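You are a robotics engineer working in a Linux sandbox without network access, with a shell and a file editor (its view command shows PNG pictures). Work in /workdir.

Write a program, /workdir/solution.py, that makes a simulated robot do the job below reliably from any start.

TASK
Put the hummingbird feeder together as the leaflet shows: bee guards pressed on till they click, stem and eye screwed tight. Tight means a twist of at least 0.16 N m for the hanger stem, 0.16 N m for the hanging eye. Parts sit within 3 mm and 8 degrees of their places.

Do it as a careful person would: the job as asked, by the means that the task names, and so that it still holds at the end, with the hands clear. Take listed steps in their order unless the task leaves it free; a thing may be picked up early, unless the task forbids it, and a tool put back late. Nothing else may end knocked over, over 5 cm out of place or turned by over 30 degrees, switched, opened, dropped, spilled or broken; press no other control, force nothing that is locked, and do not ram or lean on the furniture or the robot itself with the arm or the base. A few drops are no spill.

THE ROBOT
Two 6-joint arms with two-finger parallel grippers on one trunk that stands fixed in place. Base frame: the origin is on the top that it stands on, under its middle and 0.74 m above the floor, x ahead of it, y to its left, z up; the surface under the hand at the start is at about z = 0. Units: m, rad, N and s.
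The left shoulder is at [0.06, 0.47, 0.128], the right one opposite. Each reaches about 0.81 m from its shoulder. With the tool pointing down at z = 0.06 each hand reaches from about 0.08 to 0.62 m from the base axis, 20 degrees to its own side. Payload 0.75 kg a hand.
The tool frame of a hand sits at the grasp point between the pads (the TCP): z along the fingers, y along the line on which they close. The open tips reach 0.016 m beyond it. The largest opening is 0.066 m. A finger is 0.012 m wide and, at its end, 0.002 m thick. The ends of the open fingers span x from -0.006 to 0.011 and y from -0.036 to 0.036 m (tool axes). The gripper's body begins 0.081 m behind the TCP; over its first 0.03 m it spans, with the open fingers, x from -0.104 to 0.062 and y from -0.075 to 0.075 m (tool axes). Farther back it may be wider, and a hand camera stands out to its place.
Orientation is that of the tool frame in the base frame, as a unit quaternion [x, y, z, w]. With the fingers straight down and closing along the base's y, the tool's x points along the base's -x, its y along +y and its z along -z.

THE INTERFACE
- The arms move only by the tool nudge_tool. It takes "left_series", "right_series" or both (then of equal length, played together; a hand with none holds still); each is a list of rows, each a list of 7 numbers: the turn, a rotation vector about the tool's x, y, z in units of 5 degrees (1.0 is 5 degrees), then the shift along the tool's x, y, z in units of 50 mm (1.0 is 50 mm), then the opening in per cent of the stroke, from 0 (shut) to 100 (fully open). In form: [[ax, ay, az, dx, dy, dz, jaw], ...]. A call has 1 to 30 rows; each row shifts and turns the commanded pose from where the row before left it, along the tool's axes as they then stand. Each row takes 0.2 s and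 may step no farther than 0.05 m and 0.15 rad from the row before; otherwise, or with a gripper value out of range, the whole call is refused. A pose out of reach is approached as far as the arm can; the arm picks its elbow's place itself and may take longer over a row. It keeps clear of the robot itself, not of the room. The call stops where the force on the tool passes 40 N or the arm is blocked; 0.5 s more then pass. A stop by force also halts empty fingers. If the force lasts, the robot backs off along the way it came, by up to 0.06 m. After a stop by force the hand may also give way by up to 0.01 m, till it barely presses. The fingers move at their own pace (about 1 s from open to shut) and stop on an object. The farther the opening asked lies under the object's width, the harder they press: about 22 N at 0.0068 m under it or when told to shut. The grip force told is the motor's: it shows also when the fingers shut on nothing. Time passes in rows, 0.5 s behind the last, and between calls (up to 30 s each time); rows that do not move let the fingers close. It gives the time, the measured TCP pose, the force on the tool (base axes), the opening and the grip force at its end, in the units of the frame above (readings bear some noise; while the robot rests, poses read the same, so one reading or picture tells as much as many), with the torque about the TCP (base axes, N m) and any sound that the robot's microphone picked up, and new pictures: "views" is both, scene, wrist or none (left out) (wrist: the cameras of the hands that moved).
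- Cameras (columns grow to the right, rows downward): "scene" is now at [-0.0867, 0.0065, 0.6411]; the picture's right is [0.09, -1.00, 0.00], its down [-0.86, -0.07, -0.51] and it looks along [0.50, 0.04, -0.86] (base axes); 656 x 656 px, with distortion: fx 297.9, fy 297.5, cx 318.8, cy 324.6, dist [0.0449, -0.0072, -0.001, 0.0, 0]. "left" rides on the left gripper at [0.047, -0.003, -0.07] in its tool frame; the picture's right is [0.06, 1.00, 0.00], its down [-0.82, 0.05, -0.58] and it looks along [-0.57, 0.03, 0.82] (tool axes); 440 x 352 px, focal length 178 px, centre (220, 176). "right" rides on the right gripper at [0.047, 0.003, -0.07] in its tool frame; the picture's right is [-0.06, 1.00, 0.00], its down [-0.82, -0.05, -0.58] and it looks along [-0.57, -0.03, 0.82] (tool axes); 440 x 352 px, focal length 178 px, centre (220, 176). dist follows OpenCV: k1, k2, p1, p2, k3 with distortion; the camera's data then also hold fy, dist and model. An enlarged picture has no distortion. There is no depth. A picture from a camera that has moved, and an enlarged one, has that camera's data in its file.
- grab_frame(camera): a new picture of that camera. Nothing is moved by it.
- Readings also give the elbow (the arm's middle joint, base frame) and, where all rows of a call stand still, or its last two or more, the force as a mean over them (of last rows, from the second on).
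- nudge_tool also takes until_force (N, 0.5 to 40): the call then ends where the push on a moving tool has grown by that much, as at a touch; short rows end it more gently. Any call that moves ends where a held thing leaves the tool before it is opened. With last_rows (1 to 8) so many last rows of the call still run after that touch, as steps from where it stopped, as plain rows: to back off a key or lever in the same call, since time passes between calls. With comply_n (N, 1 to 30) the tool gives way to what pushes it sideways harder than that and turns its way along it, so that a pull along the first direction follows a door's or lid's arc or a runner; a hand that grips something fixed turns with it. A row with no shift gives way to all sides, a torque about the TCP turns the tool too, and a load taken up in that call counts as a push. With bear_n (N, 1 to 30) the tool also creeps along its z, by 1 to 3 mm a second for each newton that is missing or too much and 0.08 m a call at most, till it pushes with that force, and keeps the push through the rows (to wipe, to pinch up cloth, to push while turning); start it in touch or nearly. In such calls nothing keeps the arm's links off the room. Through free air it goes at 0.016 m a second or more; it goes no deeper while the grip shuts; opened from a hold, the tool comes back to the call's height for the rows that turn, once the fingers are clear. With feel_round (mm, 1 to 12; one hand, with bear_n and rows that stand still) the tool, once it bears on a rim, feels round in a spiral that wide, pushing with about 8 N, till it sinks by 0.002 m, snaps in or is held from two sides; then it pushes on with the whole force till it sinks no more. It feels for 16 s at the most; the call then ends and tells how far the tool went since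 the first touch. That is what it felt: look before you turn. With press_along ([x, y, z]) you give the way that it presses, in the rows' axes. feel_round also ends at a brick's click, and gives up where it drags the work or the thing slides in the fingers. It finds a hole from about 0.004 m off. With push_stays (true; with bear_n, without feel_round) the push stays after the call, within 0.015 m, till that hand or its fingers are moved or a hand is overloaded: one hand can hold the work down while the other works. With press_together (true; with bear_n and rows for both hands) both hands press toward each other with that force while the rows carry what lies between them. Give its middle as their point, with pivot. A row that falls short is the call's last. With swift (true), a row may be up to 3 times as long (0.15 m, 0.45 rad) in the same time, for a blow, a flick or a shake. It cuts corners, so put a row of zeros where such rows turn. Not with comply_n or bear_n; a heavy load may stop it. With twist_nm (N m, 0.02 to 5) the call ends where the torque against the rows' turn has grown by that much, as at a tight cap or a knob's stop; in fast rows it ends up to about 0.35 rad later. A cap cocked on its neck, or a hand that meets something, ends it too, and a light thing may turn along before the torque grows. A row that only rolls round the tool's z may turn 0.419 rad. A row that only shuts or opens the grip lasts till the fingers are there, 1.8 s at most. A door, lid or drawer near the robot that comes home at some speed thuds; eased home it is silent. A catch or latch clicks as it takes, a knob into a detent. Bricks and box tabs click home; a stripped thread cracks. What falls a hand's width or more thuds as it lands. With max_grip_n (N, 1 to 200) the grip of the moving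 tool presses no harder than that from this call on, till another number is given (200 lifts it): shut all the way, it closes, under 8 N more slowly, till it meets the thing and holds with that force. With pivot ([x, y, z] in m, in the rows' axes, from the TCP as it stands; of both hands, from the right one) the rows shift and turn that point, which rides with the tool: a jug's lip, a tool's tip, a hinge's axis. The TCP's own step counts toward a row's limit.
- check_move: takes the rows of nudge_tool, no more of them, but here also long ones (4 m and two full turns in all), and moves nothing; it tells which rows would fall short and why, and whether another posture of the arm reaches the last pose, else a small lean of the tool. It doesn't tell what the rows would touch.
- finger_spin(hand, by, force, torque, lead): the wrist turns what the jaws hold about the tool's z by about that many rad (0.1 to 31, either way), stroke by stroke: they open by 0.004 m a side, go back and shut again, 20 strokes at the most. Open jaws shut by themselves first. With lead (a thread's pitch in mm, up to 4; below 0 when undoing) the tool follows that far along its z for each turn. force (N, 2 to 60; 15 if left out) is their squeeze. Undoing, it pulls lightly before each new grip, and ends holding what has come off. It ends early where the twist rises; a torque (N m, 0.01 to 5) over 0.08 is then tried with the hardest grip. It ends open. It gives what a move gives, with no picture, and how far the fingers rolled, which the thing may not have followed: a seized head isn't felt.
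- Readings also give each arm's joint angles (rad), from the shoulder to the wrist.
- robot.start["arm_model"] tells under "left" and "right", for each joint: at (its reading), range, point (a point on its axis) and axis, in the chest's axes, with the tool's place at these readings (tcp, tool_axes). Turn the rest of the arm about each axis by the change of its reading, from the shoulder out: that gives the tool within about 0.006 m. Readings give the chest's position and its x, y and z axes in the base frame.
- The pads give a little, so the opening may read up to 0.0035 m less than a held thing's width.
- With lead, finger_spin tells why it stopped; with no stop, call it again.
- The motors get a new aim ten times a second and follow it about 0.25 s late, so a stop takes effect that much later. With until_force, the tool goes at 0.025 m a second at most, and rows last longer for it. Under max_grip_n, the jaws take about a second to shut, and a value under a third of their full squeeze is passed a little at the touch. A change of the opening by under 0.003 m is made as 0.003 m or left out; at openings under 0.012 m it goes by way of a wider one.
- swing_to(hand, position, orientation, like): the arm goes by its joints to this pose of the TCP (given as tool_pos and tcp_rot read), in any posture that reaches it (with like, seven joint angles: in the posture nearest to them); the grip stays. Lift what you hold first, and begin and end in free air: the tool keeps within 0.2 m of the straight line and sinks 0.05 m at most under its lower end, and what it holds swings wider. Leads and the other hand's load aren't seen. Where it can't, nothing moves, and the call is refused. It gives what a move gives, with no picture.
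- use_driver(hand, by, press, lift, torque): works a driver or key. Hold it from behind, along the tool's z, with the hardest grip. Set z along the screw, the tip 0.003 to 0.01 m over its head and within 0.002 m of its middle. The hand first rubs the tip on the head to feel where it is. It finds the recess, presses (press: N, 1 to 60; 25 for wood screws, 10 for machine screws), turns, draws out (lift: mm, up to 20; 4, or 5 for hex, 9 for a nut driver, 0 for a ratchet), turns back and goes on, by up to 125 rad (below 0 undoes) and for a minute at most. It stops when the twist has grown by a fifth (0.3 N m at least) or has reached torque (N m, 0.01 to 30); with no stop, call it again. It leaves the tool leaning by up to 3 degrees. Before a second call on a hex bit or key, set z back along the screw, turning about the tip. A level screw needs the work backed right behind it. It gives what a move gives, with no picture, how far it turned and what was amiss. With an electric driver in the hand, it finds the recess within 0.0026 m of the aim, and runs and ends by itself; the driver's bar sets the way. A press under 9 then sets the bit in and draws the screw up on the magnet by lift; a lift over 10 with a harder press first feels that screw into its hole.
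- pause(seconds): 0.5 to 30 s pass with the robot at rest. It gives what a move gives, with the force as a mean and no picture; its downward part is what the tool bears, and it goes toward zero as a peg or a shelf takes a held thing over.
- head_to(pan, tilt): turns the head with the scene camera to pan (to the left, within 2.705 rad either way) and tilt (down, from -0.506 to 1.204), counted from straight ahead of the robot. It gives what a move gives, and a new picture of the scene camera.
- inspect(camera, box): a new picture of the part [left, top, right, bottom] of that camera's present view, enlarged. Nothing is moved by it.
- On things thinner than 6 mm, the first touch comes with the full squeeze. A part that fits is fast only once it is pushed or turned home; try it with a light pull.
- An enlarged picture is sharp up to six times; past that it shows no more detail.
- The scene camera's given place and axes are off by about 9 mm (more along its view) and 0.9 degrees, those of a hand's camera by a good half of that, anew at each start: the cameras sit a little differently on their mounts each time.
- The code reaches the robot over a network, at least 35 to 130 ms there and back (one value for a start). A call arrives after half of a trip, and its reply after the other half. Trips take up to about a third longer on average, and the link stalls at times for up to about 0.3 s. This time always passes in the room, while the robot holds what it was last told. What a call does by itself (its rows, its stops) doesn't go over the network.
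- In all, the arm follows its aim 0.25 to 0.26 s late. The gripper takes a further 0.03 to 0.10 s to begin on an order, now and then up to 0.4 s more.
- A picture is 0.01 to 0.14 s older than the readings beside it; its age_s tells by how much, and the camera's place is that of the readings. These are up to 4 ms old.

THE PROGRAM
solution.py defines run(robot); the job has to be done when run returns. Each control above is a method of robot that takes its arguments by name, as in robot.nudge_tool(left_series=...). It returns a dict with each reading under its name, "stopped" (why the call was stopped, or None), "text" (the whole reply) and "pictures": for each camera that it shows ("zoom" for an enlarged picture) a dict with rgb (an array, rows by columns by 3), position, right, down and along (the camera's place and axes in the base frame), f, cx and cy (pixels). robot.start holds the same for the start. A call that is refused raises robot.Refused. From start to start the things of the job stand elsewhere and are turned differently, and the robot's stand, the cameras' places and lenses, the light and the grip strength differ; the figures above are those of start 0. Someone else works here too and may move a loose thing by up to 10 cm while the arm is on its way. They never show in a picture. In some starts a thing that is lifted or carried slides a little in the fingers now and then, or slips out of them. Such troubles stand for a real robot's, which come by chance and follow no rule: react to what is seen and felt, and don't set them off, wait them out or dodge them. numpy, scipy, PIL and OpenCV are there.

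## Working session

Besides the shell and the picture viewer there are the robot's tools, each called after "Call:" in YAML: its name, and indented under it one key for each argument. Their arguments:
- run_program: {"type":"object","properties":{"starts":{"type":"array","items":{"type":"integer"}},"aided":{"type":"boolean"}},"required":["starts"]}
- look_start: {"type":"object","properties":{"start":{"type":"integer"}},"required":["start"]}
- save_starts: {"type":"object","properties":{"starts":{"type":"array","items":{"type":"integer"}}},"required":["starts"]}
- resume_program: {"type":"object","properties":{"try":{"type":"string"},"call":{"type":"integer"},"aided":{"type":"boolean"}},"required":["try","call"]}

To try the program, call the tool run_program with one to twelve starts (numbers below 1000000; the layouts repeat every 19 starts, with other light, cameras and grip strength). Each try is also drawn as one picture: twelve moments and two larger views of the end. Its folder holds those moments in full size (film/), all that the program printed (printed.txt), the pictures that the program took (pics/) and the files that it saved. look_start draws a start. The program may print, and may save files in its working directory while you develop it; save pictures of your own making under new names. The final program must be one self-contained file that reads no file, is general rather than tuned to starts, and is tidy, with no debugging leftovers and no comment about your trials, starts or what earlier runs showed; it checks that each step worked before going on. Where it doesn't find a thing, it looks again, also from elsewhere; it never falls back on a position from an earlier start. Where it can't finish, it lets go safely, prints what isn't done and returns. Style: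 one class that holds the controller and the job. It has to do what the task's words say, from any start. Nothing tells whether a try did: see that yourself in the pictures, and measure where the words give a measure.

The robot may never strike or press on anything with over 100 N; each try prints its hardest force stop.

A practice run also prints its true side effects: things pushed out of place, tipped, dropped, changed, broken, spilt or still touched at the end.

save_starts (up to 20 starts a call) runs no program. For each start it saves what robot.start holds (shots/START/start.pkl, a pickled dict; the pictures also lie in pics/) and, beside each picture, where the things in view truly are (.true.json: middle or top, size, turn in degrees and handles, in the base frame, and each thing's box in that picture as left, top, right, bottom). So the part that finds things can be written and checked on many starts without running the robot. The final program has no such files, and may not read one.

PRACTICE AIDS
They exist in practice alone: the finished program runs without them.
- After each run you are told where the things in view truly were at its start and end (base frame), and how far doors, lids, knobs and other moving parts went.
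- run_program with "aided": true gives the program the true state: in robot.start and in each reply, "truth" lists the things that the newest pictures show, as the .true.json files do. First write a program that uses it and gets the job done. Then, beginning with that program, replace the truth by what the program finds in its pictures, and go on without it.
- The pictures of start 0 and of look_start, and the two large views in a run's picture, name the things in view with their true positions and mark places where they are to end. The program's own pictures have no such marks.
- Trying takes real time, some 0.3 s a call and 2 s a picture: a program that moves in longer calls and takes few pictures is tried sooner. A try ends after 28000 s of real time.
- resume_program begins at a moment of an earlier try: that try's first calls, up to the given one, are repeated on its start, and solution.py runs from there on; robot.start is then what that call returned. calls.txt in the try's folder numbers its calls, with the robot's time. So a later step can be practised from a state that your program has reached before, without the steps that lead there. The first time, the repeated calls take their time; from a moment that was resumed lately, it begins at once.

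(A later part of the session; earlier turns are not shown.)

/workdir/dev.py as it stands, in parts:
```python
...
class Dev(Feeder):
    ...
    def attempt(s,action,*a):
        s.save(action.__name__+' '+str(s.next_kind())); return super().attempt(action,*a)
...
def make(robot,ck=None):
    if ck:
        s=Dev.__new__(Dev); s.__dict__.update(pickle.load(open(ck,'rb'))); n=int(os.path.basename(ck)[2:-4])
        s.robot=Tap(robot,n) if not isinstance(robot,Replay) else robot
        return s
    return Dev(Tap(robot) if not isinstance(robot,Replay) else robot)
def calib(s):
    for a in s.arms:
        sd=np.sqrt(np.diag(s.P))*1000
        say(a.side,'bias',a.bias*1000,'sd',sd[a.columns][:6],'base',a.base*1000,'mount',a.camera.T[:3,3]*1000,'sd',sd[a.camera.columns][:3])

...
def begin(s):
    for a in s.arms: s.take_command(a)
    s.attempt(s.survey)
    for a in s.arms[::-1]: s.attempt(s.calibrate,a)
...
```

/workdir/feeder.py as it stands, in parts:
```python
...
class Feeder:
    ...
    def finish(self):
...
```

```bash
cd /workdir && cat src/d_job.py; cat dev.py
```

```text
    # ------------------------------------------------------------ picking up and putting down

    def lift_for(self, part):
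        """How far the fingers have to rise from a grip to be clear of the part."""
        return max(0.04, np.ptp(carry(self.pose(part), part.shape.points)[:, 2]) + 0.012)

    def choices(self, part, tilts, chart):
        """For each tilt and arm the handiest grasp of a part, as (cost, arm, tool pose)."""
        found, T = [], self.pose(part)
        for rank, (skew, tilt) in enumerate(product(SKEWS if lies(part.kind, T) else [0], tilts)):
            alike, width = grasps(part.kind, T, tilt, skew)
            for poses in alike[:, None] if lies(part.kind, T) else [alike]:
                for arm in self.arms:
                    stretch = apart(poses[:, :3, 3] - HAND * poses[:, :3, 2], SHOULDERS[arm.side])
                    cost = self.effort(arm, poses) + 40 * np.maximum(stretch - 0.52, 0) + 2 * arm.parked + 3 * rank
                    best = self.cheapest(arm, poses, cost, width + PLAY, chart, lift=self.lift_for(part))
                    if best is not None:
                        found.append((cost[best], arm, poses[best]))
        return sorted(found, key=lambda choice: choice[0])

    def pick(self, arm, part, grasp):
        """Grips and lifts a part."""
        self.take_turn(arm)
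        hold, lift = inverse(self.pose(part)) @ grasp, rise(self.lift_for(part))
        width = grasps(part.kind, self.pose(part))[1]
        arm.opening = STROKE
        self.travel(arm, lift @ grasp, self.chart())
        self.loosen(part, self.on_table(part, self.pose(part), 1.5 * MM, 2 * DEG))
        for _ in range(3):
            self.recognise(self.close_up(arm.camera, part, margin=20 * MM), part)
            grasp = self.pose(part) @ hold
            if apart(self.pose(arm.tool)[:3, 3], grasp[:3, 3]) < 5 * MM:
                break
            self.glide(arm, lift @ grasp)
        arm.opening = width + PLAY
        self.grip(arm, part, grasp, width)
        self.look_at_load(arm)
        self.glide(arm, rise(0.04) @ self.pose(arm.tool), pace=0.6)

    def grip(self, arm, part, grasp, width):
        self.settle(arm, grasp, (1 if KINDS[part.kind].threaded else 1.5) * MM, 1.5 * MM)
        self.confirm(arm, grasp, 5 * MM)
        self.set_jaw(arm, 0)
        if not -5.5 * MM < arm.width - width < 2.5 * MM:
            part.known = part.fitted
            raise RuntimeError(f"the fingers have missed the {part.kind}")
        self.attach(part, arm.tool)
        part.T = shift([0, -carry(part.T, part.shape.middle[None])[0, 1], 0]) @ part.T
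        self.loosen(part, [0.7 * MM, 0.7 * MM, 0.2 * MM, 0.7 * DEG, 0.7 * DEG, 4 * DEG])

    def let_go(self, arm, opening):
        """Takes the push off and opens the fingers."""
        arm.opening = opening
        self.send(arm, [self.aim_for(arm, arm.q)] * 3)

    def look_at_load(self, arm, view=None):
        """Finds the held part in the fingers, also if it has slid in them."""
        part = self.load(arm)
        view = view or self.close_up(arm.camera, part, margin=7 * MM)
        if self.observe(view, part) is False:
            self.loosen(part, [3 * MM] * 3 + [6 * DEG] * 3)
            return self.observe(view, part)
        return True

    def free_spots(self, part):
        """Places with room round them, within easy reach and off the work place, and their costs."""
        taken = self.chart(part).tight > 2 * MM
        room = cv2.distanceTransform((~taken).astype(np.uint8), cv2.DIST_L2, 5) * CELL
        spots, room = MAP_PLACES[::10, ::10].reshape(-1, 2), room[::10, ::10].ravel()
        reach = np.c_[spots[:, 0], abs(spots[:, 1])] - SHOULDERS["left"][:2]
        stretch, bearing = np.linalg.norm(reach, axis=1), heading(reach)
        need = max(0.04, self.bulk(part).radius + 0.01)
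        good = ((room > need) & (abs(stretch - 0.38) < 0.14) & (bearing > -66 * DEG) & (abs(spots[:, 1]) < 0.52)
                & (off_work_place(spots) > WORK_ROOM + 0.01 + need) & (reach[:, 0] > 0))
        cost = (apart(spots, self.place(part)) + 0.5 * apart(spots, WORK_PLACE) + 0.2 * self.whim(len(spots))
                - 6 * np.minimum(room, need + 0.04))
        return np.c_[spots, np.zeros(len(spots))][good], 20 * cost[good]

    def is_handy(self, part, rest, chart):
        """Whether a part that rests so can be taken from straight above or, if it has to be, stood up."""
        poses, width = grasps(part.kind, rest, max(STAND_UP_TILTS) if posture(part.kind, rest) else 0)
        poses = poses[:1] if lies(part.kind, rest) else poses
        return any(self.cheapest(arm, poses, np.zeros(len(poses)), width + 2 * PLAY, chart, lift=0.07) is not None
                   for arm in self.arms)

    def berth(self, arm, part, in_hand, places, tilt, chart, picky=True):
        """A pose at this lean, on one of the places, to which this grip can bring a part; or None.
        If picky, the part has to be handy there."""
        spots, spot_costs = places
        spins = np.arange(-90, 270, 180 if part.kind == "eye" else 2)
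        level = (turn(Y, tilt * DEG) @ turn(Z, spins * DEG) @ inverse(in_hand))[:, 2]
        spin = spins[(2 * abs(level[:, 1]) + level[:, 2]).argmin()]  # the fingers side by side, from above
        rests = resting(part.kind, np.zeros(3), np.arange(0, 360, 20), tilt, spin)
        cost = np.repeat(spot_costs, len(rests))
        rests = (shift(spots)[:, None] @ rests).reshape(-1, 4, 4)
        poses = GRAZE @ rests @ inverse(in_hand)
        q = self.joints(arm, poses)
        cost = cost + self.effort(arm, poses) + 2 * abs(q[:, 3]) + 8 * np.maximum(0.8 - q[:, 4], 0)
        cost[poses[:, 2, 2] > -0.2] = np.inf
        found = islice(self.feasible(arm, poses, cost, STROKE, chart, lift=0.05), 200)
        return next((rests[k] for k in found if not picky or self.is_handy(part, rests[k], chart)), None)

    def relay(self, part, places=None):
        """Puts a part down on a handier spot: upright, or so that it topples upright, or else as it lies.
        False if there is no way to."""
        places = places or self.free_spots(part)
        chart, tilt, topples = self.chart(part), posture(part.kind, self.pose(part)), KINDS[part.kind].topples
        raising = self.setbacks < 2 or self.dice.random() < 0.6
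        for goal in [goal for goal in (0, *topples) if raising and goal < tilt - 45] + [tilt]:
            for _, arm, grasp in self.choices(part, TILTS if goal == tilt else STAND_UP_TILTS, chart):
                rest = self.berth(arm, part, inverse(grasp) @ self.pose(part), places, goal, chart)
                if rest is not None:
                    self.pick(arm, part, grasp)
                    self.put_down(arm, part, rest)
                    if goal in topples:
                        self.forget(part)
                        self.survey()
                    return True
        return False

    def put_down(self, arm, part, rest):
        self.travel(arm, rise(0.04) @ rest @ inverse(part.T), self.chart())
        self.loosen(part, SLIDE)
        self.look_at_load(arm)
        goal = rest @ inverse(part.T)
        self.glide(arm, rise(6 * MM) @ goal, pace=0.6)
        self.glide(arm, rise(-2.5 * MM) @ goal, pace=0.3)
        require(self.pose(arm.tool)[2, 3] < goal[2, 3] + 7 * MM, f"the {part.kind} doesn't get down to the table")
        rest = shift(np.r_[(self.pose(part) - rest)[:2, 3], 0]) @ rest
        self.assume(part, None, rest, self.on_table(part, rest, 2 * MM, 3 * DEG))
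        self.let_go(arm, arm.width + 24 * MM)
        self.glide(arm, rise(0.05) @ goal, pace=0.6)

    def make_room(self, part):
        """Draws the feeder aside for as long as it takes to move a part that lies close by it."""
        here, there = self.place(self.cover), self.place(part)
        if not self.cover.fitted or apart(here, there) > 0.2:
            return False
        directions = turn(Z, np.arange(12) * 30 * DEG)[:, :3, 0]
        places = WORK_PLACE + np.r_[0.05 * directions, 0.09 * directions]
        others = [self.place(other) for other in self.loose_parts() if not other.fitted]
        free = [place for place in places if place[0] > 0.19 and apart(place, there) > apart(here, there) + 0.02
                and apart(place, others).min() > 0.1]
        self.slide_feeder(sorted(free, key=lambda place: -apart(place, there)))
        moved = self.relay(part)
        self.slide_feeder([here])
        return moved

    def fetch(self, kind):
        """Picks up a part of this kind upright, with the fingers straight down.  Gives the arm."""
        for _ in range(8):
            parts = [part for part in self.loose_parts() if part.kind == kind]
            direct = [choice + (part,) for part in parts if posture(kind, self.pose(part)) == 0
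                      for choice in self.choices(part, [0], self.chart(part))]
            if direct:
                _, arm, grasp, part = min(direct, key=lambda choice: choice[0])
                self.pick(arm, part, grasp)
                return arm
            neighbours = [other for other in self.loose_parts() if other.kind != kind and not other.secure
                          and any(apart(self.place(other), self.place(part)) < 0.1 for part in parts)]
            if not (any(map(self.relay, parts + neighbours)) or any(map(self.make_room, parts))):
                break
        raise RuntimeError(f"no {kind} can be gripped")
import sys,os,pickle,time,traceback,numpy as np,cv2
sys.path.insert(0,'/workdir')
import feeder as F
from feeder import *
np.set_printoptions(precision=2,suppress=True,linewidth=200)
cv2.setNumThreads(1)
NAMES={'feeder dish':'dish','feeder cover':'cover','feeder flower':'flower','ant moat':'moat','bee guard':'guard','hanger stem':'stem','hanging eye':'eye'}
OUT=[None]
def say(*a):
    if OUT[0] is None: OUT[0]=open('dev.txt','w')
    print(*a,file=OUT[0],flush=True)
class Tap:
    def __init__(s,robot,n=0):
        s.r=robot; s.start=robot.start; s.Refused=robot.Refused; s.n=n; s.last=dict(robot.start)
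        s.f=open('tape.pkl','wb'); pickle.dump(('start',{},dict(robot.start),n),s.f)
    def __getattr__(s,name):
        def call(**kw):
            s.n+=1
            try: r=getattr(s.r,name)(**kw)
            except s.Refused as e:
                pickle.dump((name,kw,str(e),s.n),s.f); say(s.n,'REFUSED',name,e); raise
            pickle.dump((name,kw,dict(r),s.n),s.f); s.f.flush(); s.last.update(r); s.reply=r
            return r
        return call
def tape(path):
    with open(path,'rb') as f:
        while True:
            try: yield pickle.load(f)
            except EOFError: return
class End(BaseException): pass
class Replay:
    class Refused(Exception): pass
    def __init__(s,folder,n=0):
        s.it=tape(folder+'/tape.pkl'); _,_,s.start,s.n=next(s.it); s.last=dict(s.start)
        while s.n<n:
            _,_,r,s.n=next(s.it)
            if isinstance(r,dict): s.last.update(r)
    def __getattr__(s,name):
        def call(**kw):
            try: nm,k,r,s.n=next(s.it)
            except StopIteration: raise End('tape over')
            if nm!=name: raise End(f'diverged at {s.n}: {name} vs {nm}')
            if isinstance(r,str): raise s.Refused(r)
            s.last.update(r); s.reply=r; return r
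        return call
def overlay(f,view,part,T0=None,scale=2):
    im=cv2.resize(np.clip(view.image,0,255).astype(np.uint8),None,fx=scale,fy=scale,interpolation=cv2.INTER_CUBIC) if not hasattr(view,'drawn') else view.drawn
    hid=f.hidden(view,part)
    for T,c in ((T0,(255,0,255)),(f.relation(part,view.camera)[0],(0,0,255))):
        if T is None: continue
        _,at,n,_=outline(view,part.shape,T,hid)
        for p in (at+0.5)*scale-0.5: cv2.circle(im,tuple(np.round(p*8).astype(int)),5,c,-1,cv2.LINE_AA,3)
    if len(at):
        off,ok=find_edges(view,at,n,part.shape.colour,2.5)
        for p in ((at+n*off[:,None])[ok]+0.5)*scale-0.5: cv2.circle(im,tuple(np.round(p*8).astype(int)),4,(0,255,0),-1,cv2.LINE_AA,3)
    view.drawn=im; return im
LASTFIT=[None]
_fit=F.fit_outline
def fit_(*a): LASTFIT[0]=r=_fit(*a); return r
F.fit_outline=fit_
class Dev(Feeder):
    DRAW=None; VERB=1
    def tag(s): return f'[{s.robot.n} {s.robot.last.get("time",0):.0f}s]'
    def nm(s,p): return p.kind+str([x.columns for x in s.parts].index(p.columns))
    def true(s,part):
        T=[t for t in s.robot.last.get('truth',[]) if NAMES.get(t['name'])==part.kind]
        if not T: return None
        return min(T,key=lambda t:np.linalg.norm(t['centre']-s.place(part)))
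    def observe(s,view,part,*a,**k):
        T0=s.relation(part,view.camera)[0]; LASTFIT[0]=None
        r=super().observe(view,part,*a,**k); f=LASTFIT[0]
        T1,J=s.relation(part,view.camera); d=gap(T0,T1); t=s.true(part)
        if r is not None or s.VERB>1:
            say(s.tag(),'  obs',view.camera.name,'z%.1f'%(view.f/view.camera.f),s.nm(part),r,'share %.2f/%d'%(f.share,f.total) if f else '','d',d[:3]*1000,np.round(d[3:]/DEG,1),*(('err',np.round((s.place(part)-t['centre'])*1000,1),'tilt',t['tilt']) if t else ()))
        if s.DRAW and s.DRAW(s.robot.n,r): cv2.imwrite(f'/workdir/v/o{s.robot.n:04d}.png',overlay(s,view,part,T0)[...,::-1])
        return r
    def tint(s,view,part):
        r=super().tint(view,part)
        if part.parent is not None or r is None or r<0.45: say(s.tag(),'  tint',view.camera.name,s.nm(part),part.fitted,r if r is None else round(float(r),2))
        return r
    def grip(s,arm,part,*a):
        try: return super().grip(arm,part,*a)
        finally: say(s.tag(),'  grip',s.nm(part),'w %.1f'%(arm.width*1000),'N',s.robot.last[arm.side+'_grip_force'])
    def follow(s,arm,goals):
        super().follow(arm,goals)
        e=(forward(arm.side,arm.q)-forward(arm.side,goals[-1]))[:3,3]*1000
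        if s.VERB>0: say(s.tag(),'  go',arm.side[0],len(goals),np.round(s.pose(arm.tool)[:3,3]*1000).astype(int),'e',np.round(e,1),'dq',np.round((arm.q-goals[-1])*1000).astype(int),'F',s.robot.last.get(arm.side+'_contact_force'))
    def enter(s,arm,part,*a):
        n=s.robot.n; r=super().enter(arm,part,*a)
        say(s.tag(),'enter',s.nm(part),r,'off',s.off_seat(part)[:3,3]*1000,'entry',KINDS[part.kind].entry,'calls',s.robot.n-n); return r
    def stroke(s,arm,p,end,stride,twist):
        q=arm.q[5]; r=super().stroke(arm,p,end,stride,twist)
        say(s.tag(),'roll %.2f -> %.2f of %.2f'%(q,arm.q[5],end),r[0],'along %.0f'%(r[1]/DEG),'twist',twist); return r
    def track_feeder(s,*a):
        b=s.cover.T; r=super().track_feeder(*a)
        say(s.tag(),'track %.1f %.1f'%(gap(b,s.cover.T)[5]/DEG,apart(b[:3,3],s.cover.T[:3,3])*1000),*[(k,t['centre'],t['yaw'],t['tilt']) for k in ('cover','stem','eye') for t in s.robot.last.get('truth',[]) if NAMES.get(t['name'])==k and t['centre'][2]>0.04]); return r
    def attempt(s,action,*a):
        s.save(action.__name__+' '+str(s.next_kind())); return super().attempt(action,*a)
    def free_hands(s):
        say(s.tag(),'FREE HANDS'); return super().free_hands()
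    def recognise(s,view,part):
        s.merits=[]
        try: return super().recognise(view,part)
        finally:
            t=s.true(part); say(s.tag(),'  recog',s.nm(part),' '.join(s.merits),'now',posture(part.kind,part.T),'true',t and t['tilt']); s.merits=None
    def measure(s,view,part,*a):
        f=super().measure(view,part,*a)
        if getattr(s,'merits',None) is not None: s.merits.append('%d:%s'%(posture(part.kind,part.T),f and '%.2f/%.0f'%(f.share,f.surprise)))
        return f
    def let_go(s,arm,*a):
        p=s.load(arm)
        if p: say(s.tag(),'let_go',s.nm(p),'at',s.pose(p)[:3,3]*1000,'lean %.1f'%(lean(s.pose(p))/DEG),'w',arm.width,'F',s.robot.last.get(arm.side+'_contact_force'))
        return super().let_go(arm,*a)
    def take_readings(s,r):
        extra={k:v for k,v in r.items() if not k.startswith(('left','right','chest','head')) and k not in('time','text','stopped','pictures','truth')}
        extra.pop('stops so far',0)
        if extra: say(s.tag(),'  EXTRA',extra)
        if 'out of reach' in r['text']: say(s.tag(),'  REACH',r['text'][-250:])
        return super().take_readings(r)
    def save(s,label=''):
        pickle.dump({k:v for k,v in s.__dict__.items() if k!='robot'},open(f'ck{s.robot.n}.pkl','wb')); say(s.tag(),'CHECKPOINT',label)
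def show(s,x):
    if isinstance(x,Record): return x.side if getattr(x,'side',None) else s.nm(x) if hasattr(x,'kind') else '.'
    if isinstance(x,np.ndarray) and x.shape==(4,4): return '%s/%.0f'%(np.round(x[:3,3]*1000).astype(int),lean(x)/DEG)
    if isinstance(x,dict): return '{..}'
    return str(x)[:60]
def trace(name):
    if not hasattr(Feeder,name): return
    def f(s,*a,**k):
        say(s.tag(),name,*[show(s,x) for x in a]); t=time.process_time()
        try: r=getattr(super(Dev,s),name)(*a,**k)
        except Exception as e:
            if not hasattr(e,'told'): e.told=1; say(s.tag(),name,'RAISED',repr(e),'' if type(e) is RuntimeError else traceback.format_exc())
            raise
        if r is not True and r is not None: say(s.tag(),name,'->',show(s,r),'w',[round(a.width*1000,1) for a in s.arms])
        return r
    setattr(Dev,name,f)
for n in 'advance take_stock survey calibrate pick relay put_down fetch set_dish fit screw_tight steady press_home slide_feeder withdraw finish'.split(): trace(n)
def make(robot,ck=None):
    if ck:
        s=Dev.__new__(Dev); s.__dict__.update(pickle.load(open(ck,'rb'))); n=int(os.path.basename(ck)[2:-4])
        s.robot=Tap(robot,n) if not isinstance(robot,Replay) else robot
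        return s
    return Dev(Tap(robot) if not isinstance(robot,Replay) else robot)
def calib(s):
    for a in s.arms:
        sd=np.sqrt(np.diag(s.P))*1000
        say(a.side,'bias',a.bias*1000,'sd',sd[a.columns][:6],'base',a.base*1000,'mount',a.camera.T[:3,3]*1000,'sd',sd[a.camera.columns][:3])

def rest(s):
    try: s.assemble()
    except Exception as e: print('Giving up',e)
    s.finish()

def begin(s):
    for a in s.arms: s.take_command(a)
    s.attempt(s.survey)
    for a in s.arms[::-1]: s.attempt(s.calibrate,a)
def drop(s,part,tilt,h):
    spots,costs=s.free_spots(part); chart=s.chart(part)
    for _,arm,grasp in s.choices(part,STAND_UP_TILTS,chart):
        r=s.berth(arm,part,inverse(grasp)@s.pose(part),(spots+[0,0,h],costs),tilt,chart)
        if r is None: continue
        s.pick(arm,part,grasp)
        s.travel(arm,rise(0.03)@r@inverse(part.T),s.chart()); s.glide(arm,r@inverse(part.T))
        s.assume(part,None,resting(part.kind,s.place(part)*[1,1,0],0),np.zeros(6)); at=s.place(part)
        s.let_go(arm,STROKE); s.withdraw(arm); s.forget(part); s.survey(); t=s.true(part)
        say(s.tag(),'DROPPED',part.kind,tilt,h,'at',at*1000,'->',t['centre'],t['tilt'],'seen',posture(part.kind,part.T))
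        return
    say('NO DROP',part.kind,tilt,h)
def scramble(s,plan):
    for kind,drops in plan.items():
        for part,(tilt,h) in zip([p for p in s.parts if p.kind==kind],drops):
            try: drop(s,part,tilt,h)
            except Exception as e:
                say('DROP FAILED',repr(e)); s.attempt(lambda:(s.free_hands(),s.survey()))
```

```bash
cd /workdir && cat > mont.py <<'E'
import sys,cv2,numpy as np
run=sys.argv[1]; ims=[]
for n in sys.argv[2:]:
    import glob
    p=glob.glob(f'runs/{run}/pics/{int(n):03d}_*.png')[0]
    im=cv2.resize(cv2.imread(p),(440,352),interpolation=cv2.INTER_AREA); cv2.putText(im,p.split('/')[-1],(4,14),0,0.5,(255,0,255),1); ims.append(im)
while len(ims)%3: ims.append(ims[0]*0)
cv2.imwrite('v/a.png',np.vstack([np.hstack(ims[i:i+3]) for i in range(0,len(ims),3)]))
E
python3 mont.py 032_start104 51 53 67 71 74 132 144 152 155 156 160 169
```

```text
(no output)
```

View /workdir/v/a.png

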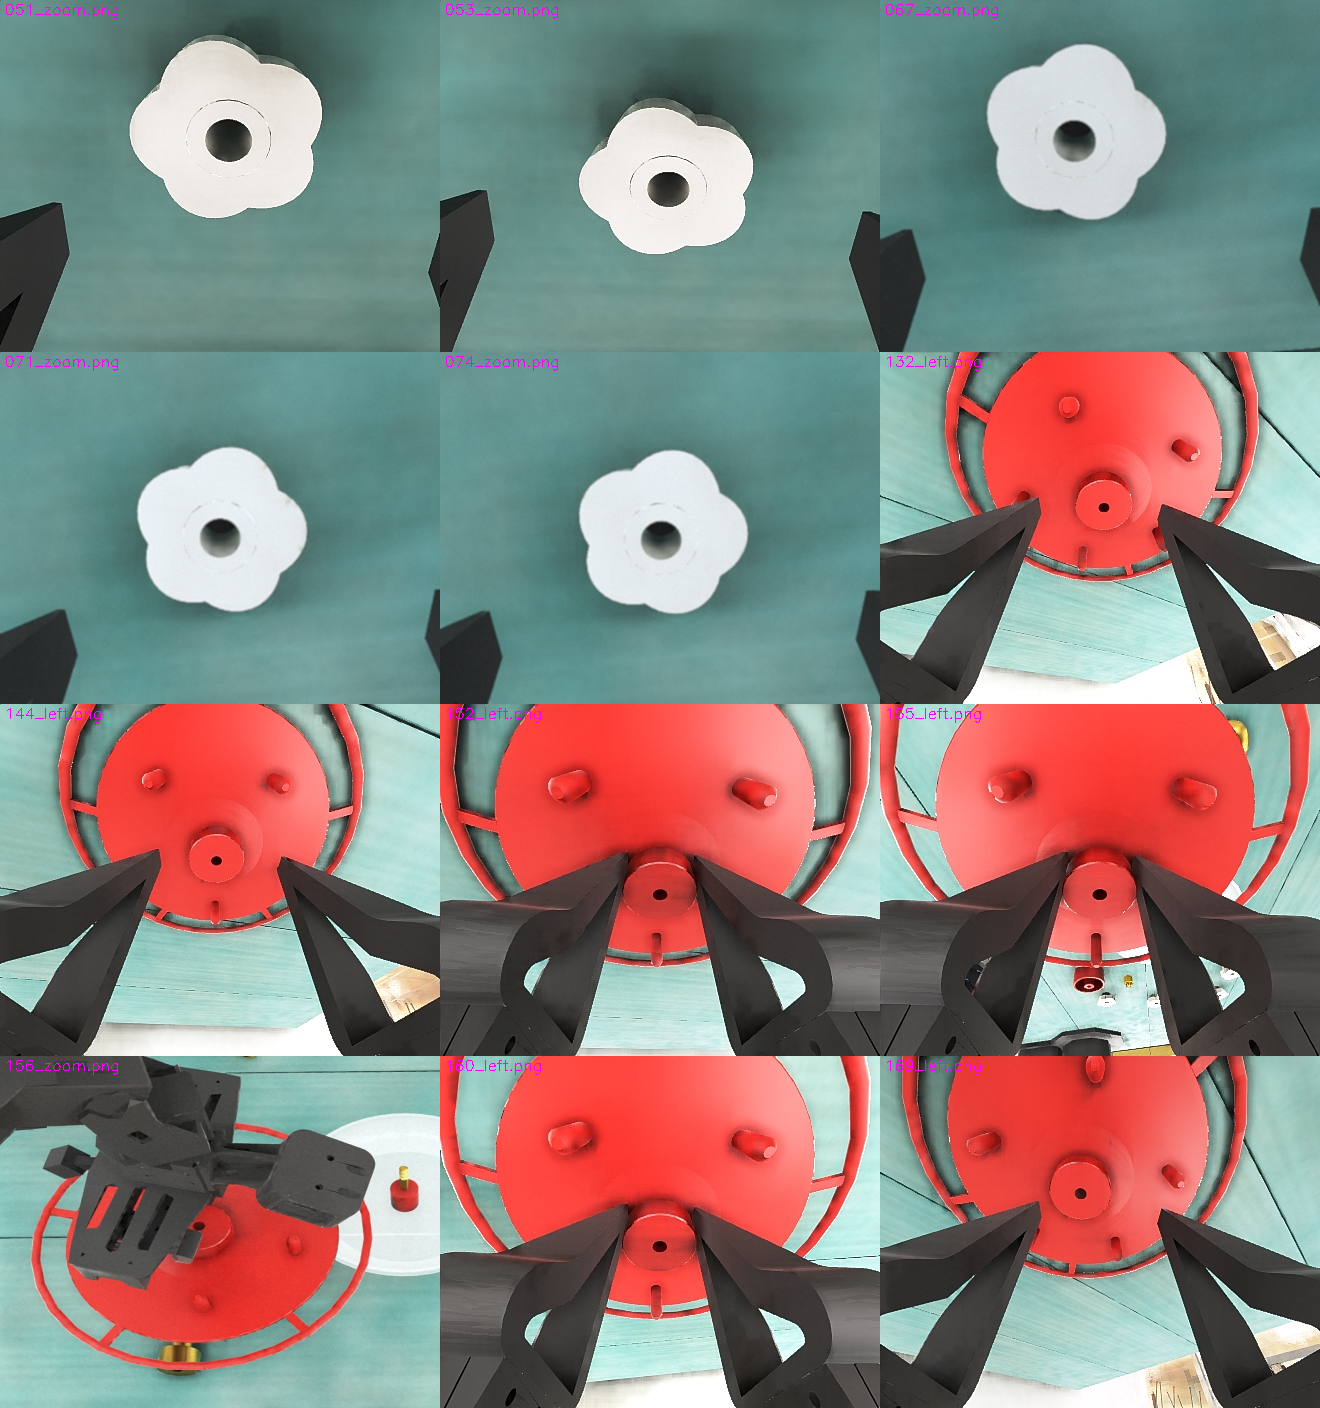

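```bash
cd /workdir && cat > solution.py <<'E'
import sys; sys.path.insert(0,'/workdir')
from dev import *
def run(robot):
    F.TRIES=3; s=make(robot); begin(s); calib(s)
    try: s.attempt(s.advance)
    except Exception as e: print(e)
    calib(s); s.finish()
E
```

```text
(no output)
```

Call:
run_program:
  starts: [104]
  aided: true

```text
start 104: the program ran to its end; ended at 194 s after 125 calls; force stops 0; side effects: none; picture: runs/033_start104/film.png
truly, at the start (base frame, m): feeder dish middle [0.332, 0.014, 0.032], turned 173.0 degrees; feeder cover middle [0.332, 0.386, 0.014], turned 31.0 degrees; feeder flower middle [0.253, -0.243, 0.008], turned -150.0 degrees; feeder flower middle [0.302, -0.352, 0.008], turned -41.0 degrees; feeder flower middle [0.157, -0.205, 0.008], turned -2.0 degrees; feeder flower middle [0.389, -0.167, 0.008], turned -85.0 degrees; feeder flower middle [0.161, 0.017, 0.008], turned -38.0 degrees; ant moat middle [0.142, -0.116, 0.012], turned -175.0 degrees; bee guard middle [0.447, 0.13, 0.008], turned 136.0 degrees; bee guard middle [0.299, -0.171, 0.008], turned -126.0 degrees; bee guard middle [0.206, -0.153, 0.008], turned -148.0 degrees; bee guard middle [0.456, -0.109, 0.008], turned -88.0 degrees; bee guard middle [0.316, -0.295, 0.008], turned 133.0 degrees; hanger stem middle [0.16, 0.147, 0.01], turned 76.0 degrees; hanging eye middle [0.308, 0.165, 0.008], turned 150.0 degrees; hummingbird feeder leaflet middle [0.637, -0.178, 0.133], turned -94.0 degrees
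truly, at the end (base frame, m): feeder dish middle [0.267, 0.001, 0.032], turned 174.0 degrees; feeder cover middle [0.457, 0.302, 0.014], turned 4.0 degrees; feeder flower middle [0.253, -0.243, 0.008], turned -150.0 degrees; feeder flower middle [0.302, -0.352, 0.008], turned -41.0 degrees; feeder flower middle [0.157, -0.205, 0.008], turned -2.0 degrees; feeder flower middle [0.389, -0.167, 0.008], turned -85.0 degrees; feeder flower middle [0.232, 0.226, 0.008], turned -11.0 degrees; ant moat middle [0.142, -0.116, 0.012], turned -175.0 degrees; bee guard middle [0.447, 0.13, 0.008], turned 136.0 degrees; bee guard middle [0.299, -0.171, 0.008], turned -126.0 degrees; bee guard middle [0.206, -0.153, 0.008], turned -148.0 degrees; bee guard middle [0.456, -0.109, 0.008], turned -88.0 degrees; bee guard middle [0.316, -0.295, 0.008], turned 133.0 degrees; hanger stem middle [0.16, 0.147, 0.01], turned 76.0 degrees; hanging eye middle [0.308, 0.165, 0.008], turned 150.0 degrees
Setback: the hand hasn't got to its aim
Setback: the hand hasn't got to its aim
Setback: the cover isn't seen in the hand
too many setbacks
Not done: cover, flower, flower, flower, flower, flower, guard, guard, guard, guard, guard, stem, moat, eye
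```

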